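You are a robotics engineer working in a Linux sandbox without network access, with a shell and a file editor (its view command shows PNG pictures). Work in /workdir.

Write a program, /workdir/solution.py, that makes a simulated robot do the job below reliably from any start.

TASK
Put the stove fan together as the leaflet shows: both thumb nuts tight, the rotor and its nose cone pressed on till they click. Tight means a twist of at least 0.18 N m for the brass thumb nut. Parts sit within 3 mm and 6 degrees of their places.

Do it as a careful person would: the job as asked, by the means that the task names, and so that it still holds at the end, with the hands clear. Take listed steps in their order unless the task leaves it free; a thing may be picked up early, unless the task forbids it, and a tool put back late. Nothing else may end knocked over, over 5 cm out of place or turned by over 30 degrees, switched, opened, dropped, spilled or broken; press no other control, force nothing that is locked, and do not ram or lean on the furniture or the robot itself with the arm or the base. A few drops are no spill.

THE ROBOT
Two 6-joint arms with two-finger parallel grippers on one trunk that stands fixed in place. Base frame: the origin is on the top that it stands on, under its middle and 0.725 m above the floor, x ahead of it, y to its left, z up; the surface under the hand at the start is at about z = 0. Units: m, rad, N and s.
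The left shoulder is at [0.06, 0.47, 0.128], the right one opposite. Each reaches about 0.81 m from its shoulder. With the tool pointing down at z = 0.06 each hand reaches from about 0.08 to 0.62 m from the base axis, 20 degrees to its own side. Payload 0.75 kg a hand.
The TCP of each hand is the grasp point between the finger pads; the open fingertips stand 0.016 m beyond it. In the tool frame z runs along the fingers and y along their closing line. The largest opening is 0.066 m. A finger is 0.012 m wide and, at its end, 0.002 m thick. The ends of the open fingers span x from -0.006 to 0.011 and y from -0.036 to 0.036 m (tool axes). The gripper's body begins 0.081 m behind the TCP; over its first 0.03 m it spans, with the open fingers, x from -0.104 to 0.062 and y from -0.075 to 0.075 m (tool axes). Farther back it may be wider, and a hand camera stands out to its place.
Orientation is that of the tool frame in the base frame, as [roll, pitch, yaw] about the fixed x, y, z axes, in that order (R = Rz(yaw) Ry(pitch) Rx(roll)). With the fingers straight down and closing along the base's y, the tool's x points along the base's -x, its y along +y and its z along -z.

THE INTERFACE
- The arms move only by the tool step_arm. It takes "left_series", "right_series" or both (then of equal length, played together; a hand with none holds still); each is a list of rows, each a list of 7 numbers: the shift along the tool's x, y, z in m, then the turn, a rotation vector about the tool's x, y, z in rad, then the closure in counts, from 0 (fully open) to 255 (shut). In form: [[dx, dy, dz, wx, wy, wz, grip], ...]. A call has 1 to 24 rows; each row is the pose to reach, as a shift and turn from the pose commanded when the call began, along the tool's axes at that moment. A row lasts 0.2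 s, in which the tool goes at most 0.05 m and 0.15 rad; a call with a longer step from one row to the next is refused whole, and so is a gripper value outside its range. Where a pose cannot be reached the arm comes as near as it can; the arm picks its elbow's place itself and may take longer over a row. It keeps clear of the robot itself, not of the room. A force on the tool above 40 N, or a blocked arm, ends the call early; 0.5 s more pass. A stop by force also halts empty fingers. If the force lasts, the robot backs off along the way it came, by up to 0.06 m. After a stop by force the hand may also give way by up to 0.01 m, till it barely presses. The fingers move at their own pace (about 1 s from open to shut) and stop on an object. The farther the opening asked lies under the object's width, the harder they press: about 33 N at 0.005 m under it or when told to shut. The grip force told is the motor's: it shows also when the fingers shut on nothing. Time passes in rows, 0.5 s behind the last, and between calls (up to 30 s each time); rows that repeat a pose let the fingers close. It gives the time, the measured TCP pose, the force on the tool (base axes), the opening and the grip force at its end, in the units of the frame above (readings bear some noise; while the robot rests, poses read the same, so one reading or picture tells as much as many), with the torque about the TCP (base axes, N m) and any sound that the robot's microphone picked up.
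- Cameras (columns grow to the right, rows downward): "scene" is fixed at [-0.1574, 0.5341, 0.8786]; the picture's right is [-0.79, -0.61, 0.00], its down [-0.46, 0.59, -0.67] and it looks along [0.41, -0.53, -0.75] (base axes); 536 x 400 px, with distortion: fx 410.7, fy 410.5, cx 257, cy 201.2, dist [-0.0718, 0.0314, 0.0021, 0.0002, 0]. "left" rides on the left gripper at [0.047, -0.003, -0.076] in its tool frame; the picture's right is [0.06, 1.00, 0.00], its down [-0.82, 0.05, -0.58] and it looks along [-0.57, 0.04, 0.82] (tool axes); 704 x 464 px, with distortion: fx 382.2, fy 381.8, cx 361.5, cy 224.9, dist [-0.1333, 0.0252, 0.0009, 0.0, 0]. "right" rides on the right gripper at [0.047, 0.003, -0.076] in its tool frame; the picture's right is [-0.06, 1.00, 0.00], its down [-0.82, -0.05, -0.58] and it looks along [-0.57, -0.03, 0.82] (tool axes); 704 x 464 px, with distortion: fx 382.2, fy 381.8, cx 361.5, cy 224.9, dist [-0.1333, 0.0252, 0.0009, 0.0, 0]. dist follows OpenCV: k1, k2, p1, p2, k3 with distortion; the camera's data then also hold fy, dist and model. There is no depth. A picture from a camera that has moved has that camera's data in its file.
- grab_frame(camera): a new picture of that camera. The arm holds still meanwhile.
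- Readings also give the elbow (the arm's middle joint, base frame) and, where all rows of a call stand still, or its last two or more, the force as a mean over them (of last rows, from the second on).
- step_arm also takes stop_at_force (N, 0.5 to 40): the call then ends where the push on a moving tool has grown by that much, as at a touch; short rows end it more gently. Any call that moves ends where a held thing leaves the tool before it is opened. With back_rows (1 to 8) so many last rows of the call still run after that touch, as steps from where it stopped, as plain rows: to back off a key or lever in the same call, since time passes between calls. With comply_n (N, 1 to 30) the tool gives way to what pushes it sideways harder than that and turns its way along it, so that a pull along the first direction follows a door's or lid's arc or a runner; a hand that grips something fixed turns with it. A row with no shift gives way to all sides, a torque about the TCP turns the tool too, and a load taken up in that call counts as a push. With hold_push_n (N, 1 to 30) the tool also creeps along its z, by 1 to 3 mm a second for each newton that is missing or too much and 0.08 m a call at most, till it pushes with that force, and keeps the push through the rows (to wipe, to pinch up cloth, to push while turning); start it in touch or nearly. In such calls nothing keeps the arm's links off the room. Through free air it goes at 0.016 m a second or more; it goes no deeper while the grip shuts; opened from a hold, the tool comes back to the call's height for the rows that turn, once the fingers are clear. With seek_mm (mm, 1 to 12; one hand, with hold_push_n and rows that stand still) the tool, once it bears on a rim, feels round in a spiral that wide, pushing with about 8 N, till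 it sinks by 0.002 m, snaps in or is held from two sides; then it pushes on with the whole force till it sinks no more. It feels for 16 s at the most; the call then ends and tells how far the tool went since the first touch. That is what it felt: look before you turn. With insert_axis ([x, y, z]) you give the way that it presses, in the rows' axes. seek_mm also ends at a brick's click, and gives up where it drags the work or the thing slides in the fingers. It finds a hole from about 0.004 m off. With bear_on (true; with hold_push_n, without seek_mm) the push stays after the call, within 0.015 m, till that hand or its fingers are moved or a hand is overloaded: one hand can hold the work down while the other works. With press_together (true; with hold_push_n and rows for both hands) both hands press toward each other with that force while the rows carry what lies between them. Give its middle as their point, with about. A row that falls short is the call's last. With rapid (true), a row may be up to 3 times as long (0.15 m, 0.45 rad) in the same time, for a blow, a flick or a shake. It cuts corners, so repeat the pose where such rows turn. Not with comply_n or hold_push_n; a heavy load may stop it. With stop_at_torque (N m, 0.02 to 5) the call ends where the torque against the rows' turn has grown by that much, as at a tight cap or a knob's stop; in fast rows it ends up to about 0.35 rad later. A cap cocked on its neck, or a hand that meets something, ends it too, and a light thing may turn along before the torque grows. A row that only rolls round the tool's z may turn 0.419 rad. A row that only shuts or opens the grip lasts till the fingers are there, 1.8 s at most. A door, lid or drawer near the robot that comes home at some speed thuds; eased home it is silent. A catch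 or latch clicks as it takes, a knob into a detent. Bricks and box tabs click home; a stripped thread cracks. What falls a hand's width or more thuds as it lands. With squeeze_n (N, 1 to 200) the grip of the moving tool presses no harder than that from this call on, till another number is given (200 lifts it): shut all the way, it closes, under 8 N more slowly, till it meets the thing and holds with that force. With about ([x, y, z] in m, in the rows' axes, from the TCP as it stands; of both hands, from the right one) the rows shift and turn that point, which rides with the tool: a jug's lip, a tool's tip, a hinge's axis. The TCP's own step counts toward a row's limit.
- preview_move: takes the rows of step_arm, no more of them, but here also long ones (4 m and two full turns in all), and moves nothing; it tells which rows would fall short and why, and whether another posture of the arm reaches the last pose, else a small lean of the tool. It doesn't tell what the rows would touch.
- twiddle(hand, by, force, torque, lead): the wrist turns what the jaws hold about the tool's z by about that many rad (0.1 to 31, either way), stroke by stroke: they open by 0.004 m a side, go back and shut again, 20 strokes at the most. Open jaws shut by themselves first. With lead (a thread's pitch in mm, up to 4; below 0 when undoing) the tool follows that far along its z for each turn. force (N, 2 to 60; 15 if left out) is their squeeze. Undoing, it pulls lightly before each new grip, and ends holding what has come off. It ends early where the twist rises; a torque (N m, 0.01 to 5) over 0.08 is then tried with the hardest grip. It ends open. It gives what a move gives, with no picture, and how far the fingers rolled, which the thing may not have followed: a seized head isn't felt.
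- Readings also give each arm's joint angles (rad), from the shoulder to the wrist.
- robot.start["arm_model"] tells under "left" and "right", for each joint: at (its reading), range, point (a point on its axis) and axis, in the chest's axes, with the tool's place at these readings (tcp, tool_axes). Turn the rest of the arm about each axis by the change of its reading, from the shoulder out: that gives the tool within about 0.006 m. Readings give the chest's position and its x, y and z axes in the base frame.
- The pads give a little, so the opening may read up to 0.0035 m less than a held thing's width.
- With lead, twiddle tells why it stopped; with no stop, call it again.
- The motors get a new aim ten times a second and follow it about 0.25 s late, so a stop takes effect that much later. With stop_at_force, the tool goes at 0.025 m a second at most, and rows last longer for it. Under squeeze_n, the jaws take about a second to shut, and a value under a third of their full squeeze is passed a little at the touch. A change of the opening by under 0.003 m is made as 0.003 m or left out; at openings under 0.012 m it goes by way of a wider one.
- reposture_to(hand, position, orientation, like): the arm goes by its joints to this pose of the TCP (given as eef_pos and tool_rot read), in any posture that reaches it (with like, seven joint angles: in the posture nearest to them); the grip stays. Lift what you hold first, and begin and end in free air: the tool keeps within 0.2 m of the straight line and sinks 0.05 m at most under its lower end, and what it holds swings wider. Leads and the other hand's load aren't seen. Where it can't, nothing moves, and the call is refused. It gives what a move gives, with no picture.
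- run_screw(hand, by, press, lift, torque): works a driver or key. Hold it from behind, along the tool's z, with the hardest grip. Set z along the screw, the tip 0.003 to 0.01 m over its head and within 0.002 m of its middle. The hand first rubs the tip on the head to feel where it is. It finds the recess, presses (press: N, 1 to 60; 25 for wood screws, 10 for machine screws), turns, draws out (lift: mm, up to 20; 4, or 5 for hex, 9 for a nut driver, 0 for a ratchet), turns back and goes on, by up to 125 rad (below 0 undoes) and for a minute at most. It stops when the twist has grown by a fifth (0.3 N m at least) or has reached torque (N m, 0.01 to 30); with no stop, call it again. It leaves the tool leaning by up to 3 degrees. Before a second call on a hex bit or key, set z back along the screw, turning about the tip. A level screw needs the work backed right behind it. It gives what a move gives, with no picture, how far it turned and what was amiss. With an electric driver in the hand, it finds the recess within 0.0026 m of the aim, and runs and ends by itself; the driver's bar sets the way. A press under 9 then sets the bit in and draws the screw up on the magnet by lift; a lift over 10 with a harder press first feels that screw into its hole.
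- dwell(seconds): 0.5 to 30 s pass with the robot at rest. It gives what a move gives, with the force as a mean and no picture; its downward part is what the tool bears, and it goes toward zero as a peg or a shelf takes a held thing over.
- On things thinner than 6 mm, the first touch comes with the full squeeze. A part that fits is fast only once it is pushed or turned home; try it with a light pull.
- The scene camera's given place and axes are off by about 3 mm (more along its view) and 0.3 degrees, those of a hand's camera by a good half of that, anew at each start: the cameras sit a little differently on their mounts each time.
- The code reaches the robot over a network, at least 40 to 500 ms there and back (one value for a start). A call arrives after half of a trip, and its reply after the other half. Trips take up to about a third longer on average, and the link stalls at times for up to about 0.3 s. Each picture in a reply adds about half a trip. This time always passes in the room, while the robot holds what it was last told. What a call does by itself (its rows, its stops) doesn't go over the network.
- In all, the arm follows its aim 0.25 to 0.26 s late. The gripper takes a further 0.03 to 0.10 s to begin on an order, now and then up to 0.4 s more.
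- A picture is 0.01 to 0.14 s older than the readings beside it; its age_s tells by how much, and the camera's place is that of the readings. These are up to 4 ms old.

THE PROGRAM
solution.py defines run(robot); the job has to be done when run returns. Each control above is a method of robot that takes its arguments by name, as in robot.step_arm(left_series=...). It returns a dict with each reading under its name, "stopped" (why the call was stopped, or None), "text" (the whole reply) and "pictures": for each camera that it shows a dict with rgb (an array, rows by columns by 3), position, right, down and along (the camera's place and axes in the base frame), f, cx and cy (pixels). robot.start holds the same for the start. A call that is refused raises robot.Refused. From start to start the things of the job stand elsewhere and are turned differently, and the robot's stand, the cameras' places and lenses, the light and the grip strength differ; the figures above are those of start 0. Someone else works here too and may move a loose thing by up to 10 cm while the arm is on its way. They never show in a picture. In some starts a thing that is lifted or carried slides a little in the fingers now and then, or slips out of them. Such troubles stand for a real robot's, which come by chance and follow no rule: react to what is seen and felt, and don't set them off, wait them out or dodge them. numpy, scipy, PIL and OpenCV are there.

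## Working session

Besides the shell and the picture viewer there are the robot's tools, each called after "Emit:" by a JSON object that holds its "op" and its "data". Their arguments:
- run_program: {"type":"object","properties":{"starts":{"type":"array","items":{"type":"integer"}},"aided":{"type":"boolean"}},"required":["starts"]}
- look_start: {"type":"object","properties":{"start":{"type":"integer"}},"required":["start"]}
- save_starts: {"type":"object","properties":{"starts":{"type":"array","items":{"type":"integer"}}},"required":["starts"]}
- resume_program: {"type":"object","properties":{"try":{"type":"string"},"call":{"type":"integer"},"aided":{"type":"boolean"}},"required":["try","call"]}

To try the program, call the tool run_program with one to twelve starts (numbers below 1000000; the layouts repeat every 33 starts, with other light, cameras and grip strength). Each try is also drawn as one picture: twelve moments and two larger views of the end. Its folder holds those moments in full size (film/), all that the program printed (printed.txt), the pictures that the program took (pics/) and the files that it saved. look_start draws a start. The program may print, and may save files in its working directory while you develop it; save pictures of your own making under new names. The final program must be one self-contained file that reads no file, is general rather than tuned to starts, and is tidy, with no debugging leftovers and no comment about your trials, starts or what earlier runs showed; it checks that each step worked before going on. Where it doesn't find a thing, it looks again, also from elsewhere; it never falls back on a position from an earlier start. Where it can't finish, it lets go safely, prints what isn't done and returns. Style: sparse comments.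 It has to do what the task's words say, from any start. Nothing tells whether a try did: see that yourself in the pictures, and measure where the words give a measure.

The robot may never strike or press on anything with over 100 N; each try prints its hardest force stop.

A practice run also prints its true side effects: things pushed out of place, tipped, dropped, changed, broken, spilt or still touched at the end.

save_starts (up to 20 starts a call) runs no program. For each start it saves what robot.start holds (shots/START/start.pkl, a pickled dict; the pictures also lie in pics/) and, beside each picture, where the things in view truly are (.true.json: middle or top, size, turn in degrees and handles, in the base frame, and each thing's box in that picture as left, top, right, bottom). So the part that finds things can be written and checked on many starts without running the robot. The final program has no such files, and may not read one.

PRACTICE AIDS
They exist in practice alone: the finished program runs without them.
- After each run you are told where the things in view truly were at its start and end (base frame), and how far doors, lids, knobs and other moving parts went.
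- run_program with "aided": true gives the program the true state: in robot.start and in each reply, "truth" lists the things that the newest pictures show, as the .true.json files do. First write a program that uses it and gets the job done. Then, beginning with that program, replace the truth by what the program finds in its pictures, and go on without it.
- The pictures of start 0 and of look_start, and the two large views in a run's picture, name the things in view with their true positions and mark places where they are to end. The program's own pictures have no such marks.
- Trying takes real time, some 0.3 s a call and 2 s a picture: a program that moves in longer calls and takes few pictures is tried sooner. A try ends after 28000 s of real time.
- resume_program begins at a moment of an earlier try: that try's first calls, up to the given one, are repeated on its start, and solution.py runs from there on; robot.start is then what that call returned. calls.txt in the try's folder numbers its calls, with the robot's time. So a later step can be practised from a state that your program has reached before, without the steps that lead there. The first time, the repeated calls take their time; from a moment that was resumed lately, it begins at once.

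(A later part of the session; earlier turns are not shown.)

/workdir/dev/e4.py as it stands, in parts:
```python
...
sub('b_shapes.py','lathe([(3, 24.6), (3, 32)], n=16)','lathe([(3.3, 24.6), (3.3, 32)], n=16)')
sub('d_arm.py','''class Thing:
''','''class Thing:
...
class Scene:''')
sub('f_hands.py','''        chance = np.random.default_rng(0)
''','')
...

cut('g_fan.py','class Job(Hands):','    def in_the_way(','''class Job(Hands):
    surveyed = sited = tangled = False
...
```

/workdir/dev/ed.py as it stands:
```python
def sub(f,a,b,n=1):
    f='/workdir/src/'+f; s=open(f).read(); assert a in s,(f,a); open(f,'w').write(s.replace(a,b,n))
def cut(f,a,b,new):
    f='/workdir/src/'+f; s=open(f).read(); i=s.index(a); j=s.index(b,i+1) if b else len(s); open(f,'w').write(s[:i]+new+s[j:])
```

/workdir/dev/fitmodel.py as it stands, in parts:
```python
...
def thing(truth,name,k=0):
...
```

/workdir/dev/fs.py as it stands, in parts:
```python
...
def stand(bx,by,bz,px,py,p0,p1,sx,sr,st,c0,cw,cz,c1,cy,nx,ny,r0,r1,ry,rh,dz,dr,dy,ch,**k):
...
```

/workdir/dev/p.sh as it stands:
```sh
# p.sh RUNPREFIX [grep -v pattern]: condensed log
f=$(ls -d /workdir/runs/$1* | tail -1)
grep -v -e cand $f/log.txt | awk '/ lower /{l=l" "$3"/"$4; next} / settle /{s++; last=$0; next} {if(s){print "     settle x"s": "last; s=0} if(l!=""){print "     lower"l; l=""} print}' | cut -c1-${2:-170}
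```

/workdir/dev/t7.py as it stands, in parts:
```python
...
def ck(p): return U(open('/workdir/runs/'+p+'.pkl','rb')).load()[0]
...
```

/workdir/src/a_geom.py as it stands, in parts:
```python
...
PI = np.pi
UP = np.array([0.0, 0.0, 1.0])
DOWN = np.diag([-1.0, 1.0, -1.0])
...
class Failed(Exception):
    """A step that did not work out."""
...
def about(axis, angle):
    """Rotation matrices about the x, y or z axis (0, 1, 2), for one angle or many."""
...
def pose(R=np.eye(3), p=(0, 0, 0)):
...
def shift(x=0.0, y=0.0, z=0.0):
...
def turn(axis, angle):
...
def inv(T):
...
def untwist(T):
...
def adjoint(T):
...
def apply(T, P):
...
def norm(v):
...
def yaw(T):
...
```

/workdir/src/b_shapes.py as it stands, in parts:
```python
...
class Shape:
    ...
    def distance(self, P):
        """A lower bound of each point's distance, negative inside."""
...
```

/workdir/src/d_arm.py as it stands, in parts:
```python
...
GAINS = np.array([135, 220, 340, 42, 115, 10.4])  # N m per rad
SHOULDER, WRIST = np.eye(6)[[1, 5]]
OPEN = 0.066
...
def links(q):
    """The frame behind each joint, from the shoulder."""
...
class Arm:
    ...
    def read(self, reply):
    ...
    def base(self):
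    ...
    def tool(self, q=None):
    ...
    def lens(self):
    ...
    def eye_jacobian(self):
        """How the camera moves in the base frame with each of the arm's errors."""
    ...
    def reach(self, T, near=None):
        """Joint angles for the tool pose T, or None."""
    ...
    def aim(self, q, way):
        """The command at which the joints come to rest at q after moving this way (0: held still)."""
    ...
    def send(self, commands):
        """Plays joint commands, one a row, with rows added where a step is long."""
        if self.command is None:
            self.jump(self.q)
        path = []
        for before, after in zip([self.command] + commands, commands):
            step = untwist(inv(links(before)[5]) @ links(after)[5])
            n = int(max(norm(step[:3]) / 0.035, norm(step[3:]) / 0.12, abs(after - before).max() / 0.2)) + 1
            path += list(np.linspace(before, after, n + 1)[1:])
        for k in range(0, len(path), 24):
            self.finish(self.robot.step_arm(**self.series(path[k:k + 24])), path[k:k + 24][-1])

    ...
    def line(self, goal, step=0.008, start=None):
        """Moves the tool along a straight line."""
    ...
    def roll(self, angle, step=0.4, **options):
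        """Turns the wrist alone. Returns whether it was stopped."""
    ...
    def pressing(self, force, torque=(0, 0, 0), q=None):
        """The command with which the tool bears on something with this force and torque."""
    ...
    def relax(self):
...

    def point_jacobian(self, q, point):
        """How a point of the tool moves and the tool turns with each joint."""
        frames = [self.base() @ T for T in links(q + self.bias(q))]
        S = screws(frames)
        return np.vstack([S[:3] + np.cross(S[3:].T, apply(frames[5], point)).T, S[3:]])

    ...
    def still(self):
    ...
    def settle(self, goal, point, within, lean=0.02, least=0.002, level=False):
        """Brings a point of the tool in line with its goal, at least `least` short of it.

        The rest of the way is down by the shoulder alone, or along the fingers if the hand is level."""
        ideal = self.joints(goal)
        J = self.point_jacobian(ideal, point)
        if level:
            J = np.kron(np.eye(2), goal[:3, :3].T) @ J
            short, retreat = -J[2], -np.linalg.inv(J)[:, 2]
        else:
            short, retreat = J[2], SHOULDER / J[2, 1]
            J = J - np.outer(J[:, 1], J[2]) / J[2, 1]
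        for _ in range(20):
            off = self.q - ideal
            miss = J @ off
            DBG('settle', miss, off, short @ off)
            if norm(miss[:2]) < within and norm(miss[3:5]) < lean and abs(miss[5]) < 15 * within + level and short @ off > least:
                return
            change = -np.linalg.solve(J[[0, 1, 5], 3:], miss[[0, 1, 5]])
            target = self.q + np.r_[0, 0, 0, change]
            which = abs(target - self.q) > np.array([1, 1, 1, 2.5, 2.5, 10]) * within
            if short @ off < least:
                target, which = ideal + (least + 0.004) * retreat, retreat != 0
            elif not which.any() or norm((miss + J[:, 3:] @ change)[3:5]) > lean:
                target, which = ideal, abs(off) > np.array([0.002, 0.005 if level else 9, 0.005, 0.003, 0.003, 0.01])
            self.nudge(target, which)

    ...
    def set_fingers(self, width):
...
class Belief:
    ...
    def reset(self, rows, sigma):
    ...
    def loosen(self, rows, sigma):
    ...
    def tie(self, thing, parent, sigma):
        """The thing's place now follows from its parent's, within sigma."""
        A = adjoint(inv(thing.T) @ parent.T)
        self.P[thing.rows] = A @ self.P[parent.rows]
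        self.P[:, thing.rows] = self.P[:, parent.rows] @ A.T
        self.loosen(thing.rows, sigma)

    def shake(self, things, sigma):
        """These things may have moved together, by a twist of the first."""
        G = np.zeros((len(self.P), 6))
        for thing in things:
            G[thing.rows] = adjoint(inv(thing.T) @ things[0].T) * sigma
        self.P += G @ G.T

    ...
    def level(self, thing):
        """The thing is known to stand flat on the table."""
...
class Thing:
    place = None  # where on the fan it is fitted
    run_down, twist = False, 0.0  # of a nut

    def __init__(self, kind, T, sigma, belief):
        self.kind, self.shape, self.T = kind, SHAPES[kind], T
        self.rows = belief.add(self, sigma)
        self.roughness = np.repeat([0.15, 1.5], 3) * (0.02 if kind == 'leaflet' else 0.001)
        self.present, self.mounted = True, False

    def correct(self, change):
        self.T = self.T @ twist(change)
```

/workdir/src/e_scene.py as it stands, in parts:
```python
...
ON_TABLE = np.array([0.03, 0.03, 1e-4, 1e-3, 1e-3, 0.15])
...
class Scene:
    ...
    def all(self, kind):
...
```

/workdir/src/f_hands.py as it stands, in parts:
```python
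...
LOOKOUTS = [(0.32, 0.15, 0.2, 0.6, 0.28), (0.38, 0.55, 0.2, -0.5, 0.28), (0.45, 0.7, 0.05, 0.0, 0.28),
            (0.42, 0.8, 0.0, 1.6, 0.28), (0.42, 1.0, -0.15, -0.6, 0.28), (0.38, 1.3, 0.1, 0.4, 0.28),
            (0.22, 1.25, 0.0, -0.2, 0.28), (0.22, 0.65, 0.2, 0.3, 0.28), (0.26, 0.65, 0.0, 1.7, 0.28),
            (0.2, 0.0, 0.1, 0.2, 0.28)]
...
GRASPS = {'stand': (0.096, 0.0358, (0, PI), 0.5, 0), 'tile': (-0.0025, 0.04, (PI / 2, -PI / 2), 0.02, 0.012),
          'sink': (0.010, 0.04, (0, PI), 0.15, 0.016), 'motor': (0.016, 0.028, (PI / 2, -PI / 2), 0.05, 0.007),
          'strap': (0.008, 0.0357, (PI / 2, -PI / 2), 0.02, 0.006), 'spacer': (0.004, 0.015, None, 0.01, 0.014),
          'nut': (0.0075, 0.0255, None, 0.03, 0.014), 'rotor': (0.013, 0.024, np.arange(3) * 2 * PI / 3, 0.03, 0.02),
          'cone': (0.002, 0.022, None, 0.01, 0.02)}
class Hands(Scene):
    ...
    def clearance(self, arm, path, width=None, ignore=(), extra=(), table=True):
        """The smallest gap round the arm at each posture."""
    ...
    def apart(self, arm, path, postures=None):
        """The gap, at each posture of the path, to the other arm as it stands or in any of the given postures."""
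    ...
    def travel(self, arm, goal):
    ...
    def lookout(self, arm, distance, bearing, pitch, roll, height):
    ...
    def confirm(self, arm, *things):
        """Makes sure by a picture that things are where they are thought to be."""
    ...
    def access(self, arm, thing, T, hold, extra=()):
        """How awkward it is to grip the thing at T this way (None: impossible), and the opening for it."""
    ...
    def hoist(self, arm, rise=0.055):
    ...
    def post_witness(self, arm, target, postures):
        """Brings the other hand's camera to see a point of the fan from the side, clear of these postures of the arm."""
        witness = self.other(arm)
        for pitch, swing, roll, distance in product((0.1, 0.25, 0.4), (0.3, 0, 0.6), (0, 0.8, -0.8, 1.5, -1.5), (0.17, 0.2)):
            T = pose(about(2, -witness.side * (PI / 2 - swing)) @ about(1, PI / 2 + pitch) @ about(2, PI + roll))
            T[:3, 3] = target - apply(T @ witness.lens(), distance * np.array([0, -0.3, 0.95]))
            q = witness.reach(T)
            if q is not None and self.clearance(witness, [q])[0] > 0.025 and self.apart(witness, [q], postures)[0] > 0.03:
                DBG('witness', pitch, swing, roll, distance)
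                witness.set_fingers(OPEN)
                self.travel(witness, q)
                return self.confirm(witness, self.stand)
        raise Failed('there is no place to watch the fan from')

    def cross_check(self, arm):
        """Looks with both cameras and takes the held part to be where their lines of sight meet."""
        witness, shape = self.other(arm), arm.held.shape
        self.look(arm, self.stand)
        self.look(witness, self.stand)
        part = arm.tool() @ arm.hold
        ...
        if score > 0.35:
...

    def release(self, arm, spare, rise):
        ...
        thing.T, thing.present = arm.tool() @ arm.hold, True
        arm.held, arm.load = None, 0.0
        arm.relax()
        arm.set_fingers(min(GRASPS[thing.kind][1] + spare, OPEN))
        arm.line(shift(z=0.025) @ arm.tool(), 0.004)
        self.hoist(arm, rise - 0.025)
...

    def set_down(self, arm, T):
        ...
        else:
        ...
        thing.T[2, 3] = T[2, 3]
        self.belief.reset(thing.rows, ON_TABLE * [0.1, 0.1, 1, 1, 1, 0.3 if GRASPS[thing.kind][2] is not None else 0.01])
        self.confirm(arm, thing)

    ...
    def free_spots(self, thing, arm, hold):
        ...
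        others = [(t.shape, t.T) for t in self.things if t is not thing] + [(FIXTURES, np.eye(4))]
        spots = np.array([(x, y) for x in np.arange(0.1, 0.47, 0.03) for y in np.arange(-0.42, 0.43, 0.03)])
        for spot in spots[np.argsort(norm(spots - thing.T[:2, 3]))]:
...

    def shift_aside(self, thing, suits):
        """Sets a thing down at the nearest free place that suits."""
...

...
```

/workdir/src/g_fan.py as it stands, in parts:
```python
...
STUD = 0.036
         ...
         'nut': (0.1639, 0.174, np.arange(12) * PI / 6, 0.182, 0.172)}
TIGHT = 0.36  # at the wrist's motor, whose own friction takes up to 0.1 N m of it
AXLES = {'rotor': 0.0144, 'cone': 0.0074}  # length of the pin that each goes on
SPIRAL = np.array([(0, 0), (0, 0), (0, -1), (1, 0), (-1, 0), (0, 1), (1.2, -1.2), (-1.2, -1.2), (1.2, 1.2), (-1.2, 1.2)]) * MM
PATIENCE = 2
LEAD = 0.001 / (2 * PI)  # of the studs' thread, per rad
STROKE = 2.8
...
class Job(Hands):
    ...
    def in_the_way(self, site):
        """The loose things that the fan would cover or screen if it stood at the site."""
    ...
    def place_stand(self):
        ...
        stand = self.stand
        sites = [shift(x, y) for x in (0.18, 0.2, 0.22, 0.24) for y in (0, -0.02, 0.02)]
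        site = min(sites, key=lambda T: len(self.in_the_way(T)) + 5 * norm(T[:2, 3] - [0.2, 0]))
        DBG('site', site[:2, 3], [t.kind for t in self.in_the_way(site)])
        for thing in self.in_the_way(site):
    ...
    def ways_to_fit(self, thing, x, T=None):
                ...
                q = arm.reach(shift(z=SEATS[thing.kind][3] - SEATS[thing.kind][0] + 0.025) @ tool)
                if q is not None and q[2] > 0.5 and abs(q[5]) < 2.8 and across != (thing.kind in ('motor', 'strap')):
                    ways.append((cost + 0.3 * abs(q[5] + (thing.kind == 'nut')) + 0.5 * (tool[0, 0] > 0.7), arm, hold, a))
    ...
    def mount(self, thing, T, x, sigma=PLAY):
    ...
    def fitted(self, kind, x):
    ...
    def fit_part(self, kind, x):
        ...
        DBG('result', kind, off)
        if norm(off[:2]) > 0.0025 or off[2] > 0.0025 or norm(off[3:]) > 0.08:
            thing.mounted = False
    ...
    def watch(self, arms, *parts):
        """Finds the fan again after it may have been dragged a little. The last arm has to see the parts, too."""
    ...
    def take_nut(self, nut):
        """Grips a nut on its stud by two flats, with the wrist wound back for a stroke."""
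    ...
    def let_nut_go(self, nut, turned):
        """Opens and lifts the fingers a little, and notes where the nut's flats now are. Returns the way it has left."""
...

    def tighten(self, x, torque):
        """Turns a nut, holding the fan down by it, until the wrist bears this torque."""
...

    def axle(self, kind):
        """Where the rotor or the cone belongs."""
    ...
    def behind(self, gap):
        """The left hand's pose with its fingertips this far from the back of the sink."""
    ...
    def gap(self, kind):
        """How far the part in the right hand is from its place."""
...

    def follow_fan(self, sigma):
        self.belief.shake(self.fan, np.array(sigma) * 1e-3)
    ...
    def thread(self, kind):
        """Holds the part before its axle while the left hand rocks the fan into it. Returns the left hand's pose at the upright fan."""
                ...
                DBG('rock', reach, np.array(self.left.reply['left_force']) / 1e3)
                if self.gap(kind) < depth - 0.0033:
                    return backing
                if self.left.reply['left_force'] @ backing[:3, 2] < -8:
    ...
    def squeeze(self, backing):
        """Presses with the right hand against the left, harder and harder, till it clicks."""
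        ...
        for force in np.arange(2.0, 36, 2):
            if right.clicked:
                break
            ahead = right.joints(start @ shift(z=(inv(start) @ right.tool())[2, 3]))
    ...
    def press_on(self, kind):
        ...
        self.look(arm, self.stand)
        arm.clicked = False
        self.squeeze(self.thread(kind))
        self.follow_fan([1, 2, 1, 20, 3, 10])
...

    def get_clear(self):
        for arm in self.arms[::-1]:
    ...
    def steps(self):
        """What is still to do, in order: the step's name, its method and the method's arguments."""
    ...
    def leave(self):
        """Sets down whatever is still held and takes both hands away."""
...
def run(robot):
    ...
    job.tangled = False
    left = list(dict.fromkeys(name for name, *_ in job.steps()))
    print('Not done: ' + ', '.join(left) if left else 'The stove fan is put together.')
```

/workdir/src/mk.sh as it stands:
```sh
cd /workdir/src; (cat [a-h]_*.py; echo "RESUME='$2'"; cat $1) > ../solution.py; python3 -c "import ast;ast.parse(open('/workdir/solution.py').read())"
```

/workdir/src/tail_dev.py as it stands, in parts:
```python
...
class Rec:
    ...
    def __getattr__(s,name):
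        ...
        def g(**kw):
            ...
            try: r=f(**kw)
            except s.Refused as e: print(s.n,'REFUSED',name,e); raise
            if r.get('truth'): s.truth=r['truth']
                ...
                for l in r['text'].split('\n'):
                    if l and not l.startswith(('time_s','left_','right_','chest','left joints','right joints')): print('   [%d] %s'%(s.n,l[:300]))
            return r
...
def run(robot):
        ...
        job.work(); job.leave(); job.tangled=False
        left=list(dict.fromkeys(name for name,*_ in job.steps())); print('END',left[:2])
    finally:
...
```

```bash
cd /workdir/dev; cat > e1.py <<'EOF'
from ed import sub,cut
# rows
sub('d_arm.py','''            step = untwist(inv(links(before)[5]) @ links(after)[5])
            n = int(max(norm(step[:3]) / 0.035, norm(step[3:]) / 0.12, abs(after - before).max() / 0.2)) + 1
''','''            step = abs(after - before)
            n = int(max(step.sum() / 0.14, step @ [0.75, 0.8, 0.5, 0.2, 0.2, 0] / 0.045)) + 1
''')
# settle
sub('d_arm.py','''        for _ in range(20):
            off = self.q - ideal''','''        for within in within + np.linspace(0, 0.03, 25) ** 2:
            off = self.q - ideal''')
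# set down
sub('d_arm.py','''    def shake(self, things''','''    def leave(self, thing, arm, sigma):
        """The thing now stands on the table where this arm has left it, within sigma."""
        A = (adjoint(inv(thing.T)) @ arm.eye_jacobian()) * np.array([1, 1, 0, 0, 0, 1])[:, None]
        self.derive(thing, A, arm.rows, sigma)

    def derive(self, thing, A, rows, sigma):
        self.P[thing.rows] = A @ self.P[rows]
        self.P[:, thing.rows] = self.P[:, rows] @ A.T
        self.loosen(thing.rows, sigma)

    def shake(self, things''')
sub('d_arm.py','''        A = adjoint(inv(thing.T) @ parent.T)
        self.P[thing.rows] = A @ self.P[parent.rows]
        self.P[:, thing.rows] = self.P[:, parent.rows] @ A.T
        self.loosen(thing.rows, sigma)
''','''        self.derive(thing, adjoint(inv(thing.T) @ parent.T), parent.rows, sigma)
''')
sub('f_hands.py','''self.belief.reset(thing.rows, ON_TABLE * [0.1''','''self.belief.leave(thing, arm, ON_TABLE * [0.1''')
# release
sub('f_hands.py','''        arm.held, arm.load = None, 0.0
        arm.relax()
        arm.set_fingers(min(GRASPS[thing.kind][1] + spare, OPEN))
''','''        arm.held, arm.load = None, 0.0
        arm.ease()
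        arm.set_fingers(min(GRASPS[thing.kind][1] + spare, OPEN))
''')
sub('d_arm.py','''    def point_jacobian''','''    def ease(self):
        """Takes the shoulder's push off, without moving."""
        self.send([np.where(SHOULDER, np.minimum(self.aim(self.q, 0.7 * SHOULDER), self.still()), self.still())] * 2)

    def point_jacobian''')
sub('g_fan.py','''if norm(off[:2]) > 0.0025 or off[2] > 0.0025 or norm(off[3:]) > 0.08:''',
 '''if norm(off[:2]) > {'tile': 0.0012, 'motor': 0.0016}.get(kind, 0.0025) or off[2] > 0.0025 or norm(off[3:]) > 0.08:''')
sub('g_fan.py','abs(q[5]) < 2.8 and across','abs(q[5]) < 2.85 and across')
EOF
python3 e1.py; cat load.py; cat > t8.py <<'EOF'
import sys; A=sys.argv[1:]; sys.argv=sys.argv[:1]
exec(open('/workdir/dev/t7.py').read())
def DBG(*a): pass
for p in A:
    job=ck(p); print(p, [a.shoulder[:3,3].round(3) for a in job.arms], [a.base()[:3,3].round(3) for a in job.arms])
    for x in (0.14,0.16,0.18,0.2,0.22):
        row=[]
        for y in (-0.03,-0.02,-0.01,0,0.01):
            def m(arm,dx,z,dy=0):
                q=arm.reach(shift(x+dx,y+dy,z)@pose(DOWN))
                if q is None: q=arm.reach(shift(x+dx,y+dy,z)@turn(2,PI)@pose(DOWN))
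                return 0 if q is None else q[2]
            row.append('%.2f/%.2f/%.2f'%(m(job.right,STUD,0.23),m(job.left,0,0.225),m(job.left,STUD,0.21)))
        print(x,row)
EOF
export OMP_NUM_THREADS=1 OPENBLAS_NUM_THREADS=1; cd ../src; sh mk.sh tail_dev.py; cd ../dev; ls ../runs/026_start1/ck*|head -3; python3 t8.py 026_start1/ck0042 026_start2/ck0042 026_start3/ck0042 026_start5/ck0042
```

```text
import pickle,time,sys,glob,os
sys.path.insert(0,'/workdir/dev')
from mont import mont
def DBG(*a): pass
for f in sorted(glob.glob('/workdir/src/[a-h]_*.py')): exec(compile(open(f).read(),f,'exec'))
np.set_printoptions(precision=1,suppress=True,linewidth=200)
def draw(view,items,size=None,pad=25,gamma=0.7,zoom=1):
    pts=[view.outline(sh,T,[o for o in items if o[1] is not T])[1] for sh,T in items]
    a=np.vstack(pts); h,w=view.rgb.shape[:2]
    if len(a)==0 or not size: a=np.array([[0,0],[w,h]])
    x0,y0=np.maximum(a.min(0)-pad,0).astype(int); x1,y1=np.minimum(a.max(0)+pad,[w,h]).astype(int)
    if size: zoom=size/max(x1-x0,y1-y0)
    im=cv2.resize(((view.rgb[y0:y1,x0:x1,::-1]/255.)**gamma*255).astype(np.uint8),None,fx=zoom,fy=zoom,interpolation=cv2.INTER_CUBIC)
    for p,col in zip(pts,[(0,255,0),(0,0,255),(255,128,0),(255,0,255),(0,255,255)]*5):
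        for u in p: cv2.circle(im,tuple(np.rint(((u-[x0,y0]+.5)*zoom-.5)*16).astype(int)),10,col,-1,cv2.LINE_AA,4)
    return np.ascontiguousarray(im[::-1,::-1])
NAMES={'stand':'stand','rotor':'rotor','tile on rest':'tile rest','rest':'tile rest','tile':'electric tile','leaflet':'leaflet','sink':'sink','motor':'fan motor','strap':'strap','nut':'nut','spacer':'spacer','cone':'cone'}
def miss(truth,kind,T):
    ts=[t for t in truth if NAMES[kind] in t['name']]
    if not ts: return 999
    c=apply(T,SHAPES[kind].middle)
    return min(norm(c[:2]-t['centre'][:2]) for t in ts)*1000
def survey(run):
    st,vs=pickle.load(open(run+'/survey.pkl','rb'))
    class Rb: start=st
    sc=Scene(Rb); views=[]
    for d in vs:
        v=View(d['pic']); v.arm=getattr(sc,d['arm']); v.q=d['q']; v.arm.mount=d['mount']; v.mask_fingers(inv(d['mount']),d['width']); views.append(v)
    return st,sc,views
def survey(run,name='survey42.pkl',start=None):
    st,vs=pickle.load(open(run+'/'+name,'rb'))
    class Rb: start=st
    sc=Job(Rb); views=[]
    for d in vs:
        v=View(d['pic']); v.arm=getattr(sc,d['arm']); v.q=d['q']; v.arm.mount=d['mount']; v.mask_fingers(inv(d['mount']),d['width']); views.append(v)
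    return st,sc,views
def truth_of(run):
    import json,re
    s=int(re.search(r'start(\d+)',run).group(1))%33; out={}
    for f in glob.glob('/workdir/shots/%d/pics/*.true.json'%s):
        j=json.load(open(f))
        for t in (j if isinstance(j,list) else j['things']): out[t['name'],tuple(t['centre'])]=t
    return list(out.values())
../runs/026_start1/ck0000.pkl
../runs/026_start1/ck0042.pkl
../runs/026_start1/ck0067.pkl
026_start1/ck0042 [array([0.1, 0.5, 0.1]), array([ 0.1, -0.5,  0.1])] [array([0.1, 0.5, 0.1]), array([ 0.1, -0.5,  0.1])]
0.14 ['1.09/0.69/0.71', '1.03/0.79/0.81', '0.95/0.88/0.90', '0.88/0.96/0.97', '0.79/1.03/1.04']
0.16 ['1.06/0.65/0.66', '0.99/0.76/0.77', '0.92/0.85/0.86', '0.84/0.93/0.94', '0.74/1.00/1.01']
0.18 ['1.02/0.60/0.59', '0.95/0.72/0.71', '0.87/0.82/0.81', '0.78/0.90/0.89', '0.68/0.97/0.97']
0.2 ['0.97/0.53/0.49', '0.90/0.66/0.64', '0.82/0.77/0.75', '0.72/0.86/0.84', '0.60/0.94/0.92']
0.22 ['0.92/0.42/0.00', '0.84/0.59/0.54', '0.75/0.71/0.67', '0.64/0.81/0.77', '0.49/0.89/0.86']
026_start2/ck0042 [array([0.1, 0.5, 0.1]), array([ 0.1, -0.5,  0.1])] [array([0.1, 0.5, 0.1]), array([ 0.1, -0.5,  0.1])]
0.14 ['1.09/0.68/0.70', '1.03/0.79/0.80', '0.96/0.88/0.89', '0.88/0.96/0.97', '0.80/1.03/1.04']
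0.16 ['1.06/0.64/0.64', '0.99/0.75/0.75', '0.92/0.85/0.85', '0.84/0.93/0.93', '0.74/1.00/1.00']
0.18 ['1.01/0.58/0.56', '0.94/0.70/0.69', '0.87/0.80/0.79', '0.78/0.89/0.88', '0.68/0.97/0.96']
0.2 ['0.96/0.49/0.44', '0.89/0.64/0.61', '0.80/0.75/0.72', '0.71/0.84/0.82', '0.59/0.92/0.90']
0.22 ['0.90/0.00/0.00', '0.82/0.56/0.49', '0.72/0.69/0.64', '0.61/0.79/0.75', '0.46/0.87/0.84']
026_start3/ck0042 [array([0.1, 0.5, 0.1]), array([ 0.1, -0.5,  0.1])] [array([0.1, 0.5, 0.1]), array([ 0.1, -0.5,  0.1])]
0.14 ['1.09/0.70/0.71', '1.03/0.80/0.81', '0.96/0.89/0.90', '0.89/0.96/0.98', '0.80/1.03/1.05']
0.16 ['1.06/0.65/0.66', '0.99/0.76/0.77', '0.92/0.85/0.86', '0.84/0.93/0.94', '0.75/1.01/1.01']
0.18 ['1.02/0.60/0.58', '0.95/0.72/0.70', '0.87/0.81/0.80', '0.79/0.90/0.89', '0.69/0.97/0.96']
0.2 ['0.97/0.52/0.47', '0.89/0.66/0.62', '0.81/0.76/0.74', '0.72/0.85/0.83', '0.61/0.93/0.91']
0.22 ['0.91/0.00/0.00', '0.83/0.58/0.51', '0.74/0.70/0.65', '0.63/0.80/0.76', '0.49/0.88/0.85']
026_start5/ck0042 [array([0.1, 0.5, 0.1]), array([ 0.1, -0.5,  0.1])] [array([0.1, 0.5, 0.1]), array([ 0.1, -0.5,  0.1])]
0.14 ['1.08/0.75/0.77', '1.01/0.84/0.86', '0.94/0.92/0.94', '0.86/1.00/1.01', '0.77/1.06/1.08']
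0.16 ['1.04/0.71/0.72', '0.97/0.81/0.82', '0.90/0.90/0.90', '0.81/0.97/0.98', '0.72/1.04/1.05']
0.18 ['1.00/0.66/0.65', '0.93/0.77/0.76', '0.85/0.86/0.85', '0.75/0.94/0.93', '0.64/1.01/1.00']
0.2 ['0.94/0.60/0.57', '0.87/0.72/0.69', '0.78/0.82/0.79', '0.68/0.90/0.88', '0.55/0.97/0.96']
0.22 ['0.88/0.51/0.44', '0.80/0.65/0.61', '0.70/0.76/0.72', '0.58/0.85/0.82', '0.00/0.93/0.90']
```

```bash
cd /workdir/dev; cat > e2.py <<'EOF'
from ed import sub,cut
sub('g_fan.py','''        sites = [shift(x, y) for x in (0.18, 0.2, 0.22, 0.24) for y in (0, -0.02, 0.02)]
        site = min(sites, key=lambda T: len(self.in_the_way(T)) + 5 * norm(T[:2, 3] - [0.2, 0]))
''','''        site = min((shift(x, -0.005) for x in (0.19, 0.18, 0.2, 0.21)), key=lambda T: len(self.in_the_way(T)))
''')
cut('f_hands.py','''        spots = np.array([(x, y) for x in np.arange(0.1, 0.47''','''    def shift_aside''','''        spots = np.array(list(product(np.arange(0.1, 0.47, 0.03), np.arange(-0.42, 0.43, 0.03),
                                      (0,) if GRASPS[thing.kind][2] is None else (0, 0.6, -0.6, 1.2, -1.2))))
        cost = norm(spots[:, :2] - thing.T[:2, 3]) + 0.05 * abs(spots[:, 2]) + self.chance.uniform(0, 0.03, len(spots))
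        for *spot, roll in spots[np.argsort(cost)]:
            swing = np.subtract(*[np.arctan2(*(p - arm.shoulder[:2, 3])[::-1]) for p in (spot, thing.T[:2, 3])])
            T = pose(about(2, swing + roll + yaw(thing.T)), (*spot, 0))
            outline = apply(T, thing.shape.P[::5])
            if all(s.distance(apply(inv(P), outline)).min() > 0.035 for s, P in others) and self.access(arm, thing, T, hold)[0]:
                yield T

''')
# witness
cut('f_hands.py','''        for pitch, swing, roll, distance in product(''','''    def cross_check''','''        for gap, pitch, swing, roll, distance in product((0.03, 0.015), (0.1, 0.25, 0.4, 0.6), (0.3, 0, 0.6, -0.3, 0.9),
                                                         (0, 0.8, -0.8, 1.5, -1.5), (0.17, 0.2, 0.24)):
            T = pose(about(2, -witness.side * (PI / 2 - swing)) @ about(1, PI / 2 + pitch) @ about(2, PI + roll))
            T[:3, 3] = target - apply(T @ witness.lens(), distance * np.array([0, -0.3, 0.95]))
            q = witness.reach(T)
            if q is not None and self.clearance(witness, [q])[0] > 0.025 and self.apart(witness, [q], postures)[0] > gap:
                DBG('witness', gap, pitch, swing, roll, distance)
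                witness.set_fingers(OPEN)
                self.travel(witness, q)
                return self.confirm(witness, self.stand)
        raise Failed('there is no place to watch the fan from')

''')
sub('g_fan.py',"TIGHT = 0.36  # at the wrist's motor, whose own friction takes up to 0.1 N m of it","TIGHT = 0.32  # at the wrist's motor, whose own friction takes about 0.05 N m of it")
cut('g_fan.py','''    def tighten(''','''    def axle(''','''    def wring(self, torque, push):
        """Turns the gripped nut in small steps, holding the fan down by it. Returns whether it bears the torque."""
        arm, heading, borne = self.right, yaw(self.stand.T), [0, 0]
        arm.send([arm.pressing(-push * UP)] * 3)
        width = arm.width
        while arm.q[5] < STROKE - 0.3:
            arm.roll(0.025 if len(borne) < 4 or borne[-1] >= torque else np.interp(borne[-1], [0.1, 0.15, 0.3], [0.3, 0.15, 0.06]), 0.06)
            borne.append(arm.reply['right_ft_torque'][2])
            DBG('wring', arm.q[5], borne[-1], GAINS[5] * (arm.command[5] - arm.q[5]), arm.reply[arm.name + '_force'][2] / 1e3, arm.width)
            if min(borne[-2:]) >= torque:
                return True
            if abs(arm.width - width) > 0.0005:  # the nut prises the jaws apart
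                return np.mean(borne[-3:]) > 0.8 * torque
            if borne[-1] > 0.2 and len(borne) % 2:
                self.watch([self.left])
                if abs(yaw(self.stand.T) - heading) > 0.06:
                    break
        return False

    def tighten(self, x, torque):
        arm, nut = self.right, self.fitted('nut', x)
        for push in (18, 18, 20, 23, 26, 26, 26):
            self.take_nut(nut)
            start = arm.q[5]
            tight = self.wring(torque, push)
            left = self.let_nut_go(nut, arm.q[5] - start)
            DBG('tight', tight, left, self.stand.T[:2, 3], yaw(self.stand.T))
            if tight and left < 0.002:
                nut.twist = torque
                return self.hoist(arm, 0.045)
        raise Failed('a thumb nut does not come tight')

''')
sub('g_fan.py','''                if self.gap(kind) < depth - 0.0033:
''','''                if self.gap(kind) < depth - 0.0033 or self.clicked():
''')
sub('g_fan.py','''            if right.clicked:
''','''            if self.clicked():
''')
sub('g_fan.py','''    def follow_fan(''','''    def clicked(self):
        return self.left.clicked or self.right.clicked

    def follow_fan(''')
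cut('g_fan.py','''        arm.clicked = False
''','''    def get_clear''','''        self.left.clicked = self.right.clicked = False
        backing = self.thread(kind)
        try:
            for _ in range(3):
                self.squeeze(backing)
                self.follow_fan([1, 2, 1, 20, 3, 10])
                DBG('clicked', self.clicked(), self.gap(kind))
                if self.clicked():
                    break
                backing = self.behind(0)
        finally:
            self.leave_on_axle(part)
        self.watch([arm], part)
        DBG('pressed', (inv(self.axle(kind)) @ part.T)[:3, 3])

    def leave_on_axle(self, part):
        arm, axle = self.right, self.axle(part.kind)
        held = inv(axle) @ arm.tool() @ arm.hold
        self.mount(part, axle @ shift(z=0 if self.clicked() else held[2, 3]) @ turn(2, yaw(held)), 0,
                   np.array([0.5, 0.5, 1.5, 10, 10, 100 * (part.kind == 'rotor')]) * 1e-3)
        arm.held, arm.load, part.clicked = None, 0.0, self.clicked()
        arm.set_fingers(0.045)
        for hand in self.arms[::-1]:
            hand.line(hand.tool() @ shift(z=-0.045))
        arm.set_fingers(OPEN)
        self.belief.shake(self.fan, np.array([1, 2, 1, 20, 3, 10]) * 1e-3)
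        self.belief.level(self.stand)

''')
sub('g_fan.py','''    left = list(dict.fromkeys(name for name, *_ in job.steps()))
''','''    left = list(dict.fromkeys(name for name, *_ in job.steps()))
    left += [f'pressing the {part.kind} till it clicks' for part in job.things if part.kind in AXLES and part.mounted and not part.clicked]
''')
sub('d_arm.py',"    run_down, twist = False, 0.0  # of a nut\n","    run_down, twist = False, 0.0  # of a nut\n    clicked = False\n")
sub('g_fan.py','PATIENCE = 2','PATIENCE = 3')
EOF
python3 e2.py; cd ../src; sh mk.sh tail_dev.py /workdir/runs/026_start2/ck0878.pkl; sed -n 876,882p ../runs/026_start2/calls.txt | cut -c1-200; grep -c . ../runs/026_start2/calls.txt; grep -c REFUSED ../runs/026_start2/log.txt; grep -n REFUSED ../runs/026_start2/log.txt; sed -n 800,810p ../runs/026_start2/calls.txt | cut -c1-150;  sed -n 822,830p ../runs/026_start2/calls.txt | cut -c1-150
```

```text
876 1772.6 s grab_frame
877 1778.4 s reposture_to
878 1779.7 s reposture_to
879 1780.2 s grab_frame
880 1783.7 s step_arm
881 1784.2 s grab_frame
882 1787.7 s step_arm
1119
4
679:826 REFUSED reposture_to it found no way there; nothing moved
680:828 REFUSED reposture_to it found no way there; nothing moved
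744:897 REFUSED reposture_to it found no way there; nothing moved
809:959 REFUSED reposture_to it found no way there; nothing moved
800 1596.2 s step_arm
801 1597.6 s step_arm
802 1599.4 s step_arm
803 1601.4 s step_arm
804 1601.9 s grab_frame
805 1605.6 s step_arm
806 1609.6 s reposture_to
807 1614.0 s reposture_to
808 1615.8 s reposture_to
809 1616.3 s grab_frame
810 1619.8 s step_arm
822 1644.3 s step_arm
823 1644.8 s grab_frame
824 1648.2 s step_arm
825 1651.2 s step_arm
826 1655.3 s step_arm
827 1659.2 s step_arm
828 1659.7 s grab_frame
829 1665.0 s reposture_to
830 1665.4 s grab_frame
```

```bash
cd /workdir/dev; python3 - <<'EOF'
from ed import sub
sub('tail_dev.py',"except s.Refused as e: print(s.n,'REFUSED',name,e); raise","except s.Refused as e: print(s.n,'REFUSED',name,e); s.n-=1; raise")
sub('tail_dev.py',"print('END',left[:2])","print('END',left[:2],[(t.kind,t.clicked) for t in job.things if t.kind in AXLES])")
EOF
cd ../src; sh mk.sh tail_dev.py /workdir/runs/026_start2/ck0878.pkl; grep -n REFUSED ../runs/026_start5/log.txt
```

```text
751:934 REFUSED reposture_to it found no way there; nothing moved
815:1007 REFUSED reposture_to it found no way there; nothing moved
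816:1008 REFUSED step_arm row 1 steps farther than a row can; nothing moved
838:1043 REFUSED reposture_to it found no way there; nothing moved
839:1044 REFUSED step_arm row 1 steps farther than a row can; nothing moved
862:1080 REFUSED reposture_to it found no way there; nothing moved
863:1081 REFUSED step_arm row 1 steps farther than a row can; nothing moved
```

Emit:
{"op": "resume_program", "data": {"try": "026_start2", "call": 876}}

```text
start 2: the program ran to its end; ended at 2082 s after 125 calls; force stops 1, the hardest at 40 N; side effects: none; picture: runs/027_start2/film.png
truly, at the start (base frame, m): stove fan stand middle [0.218, 0.003, 0.087], turned 73.0 degrees; thermoelectric tile middle [0.242, 0.316, 0.016], turned -81.0 degrees; finned heat sink middle [0.362, 0.047, 0.028], turned -58.0 degrees; fan motor middle [0.27, 0.175, 0.014], turned -86.0 degrees; motor strap middle [0.405, 0.255, 0.009], turned 111.0 degrees; steel spacer middle [0.144, 0.268, 0.007], turned 53.0 degrees; steel spacer middle [0.401, -0.112, 0.007], turned 60.0 degrees; brass thumb nut middle [0.445, -0.124, 0.008], turned 36.0 degrees; brass thumb nut middle [0.495, -0.17, 0.008], turned -8.0 degrees; three-vaned rotor middle [0.35, -0.274, 0.016], turned 92.0 degrees; nose cone middle [0.203, -0.384, 0.01], turned 125.0 degrees; leaflet middle [0.569, 0.184, 0.118], turned -89.0 degrees; tile rest middle [0.242, 0.316, 0.007], turned -81.0 degrees
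truly, at the end (base frame, m): stove fan stand middle [0.192, -0.007, 0.087], turned -1.0 degrees; thermoelectric tile middle [0.192, -0.008, 0.11], turned -91.0 degrees; finned heat sink middle [0.192, -0.008, 0.14], turned -1.0 degrees; fan motor middle [0.192, -0.021, 0.147], turned -1.0 degrees; motor strap middle [0.192, -0.007, 0.155], turned -1.0 degrees; steel spacer middle [0.228, -0.008, 0.157], turned 53.0 degrees; steel spacer middle [0.156, -0.007, 0.157], turned 61.0 degrees; brass thumb nut middle [0.228, -0.008, 0.172], turned 57.0 degrees; brass thumb nut middle [0.156, -0.007, 0.172], turned 68.0 degrees; three-vaned rotor middle [0.283, -0.051, 0.045], turned -162.0 degrees; nose cone middle [0.182, -0.283, 0.01], turned 102.0 degrees; tile rest middle [0.242, 0.316, 0.007], turned -81.0 degrees
Trouble while pressing the cone on: the cone is not where it was
Trouble while finding the cone: no free way for the right arm
Trouble while finding the cone: no free way for the right arm
Trouble while finding the cone: no free way for the right arm
Trouble while finding the cone: no free way for the right arm
Trouble while taking the right hand away: no free way for the right arm
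END ['finding the cone', 'pressing the cone on'] [('rotor', False)]
```

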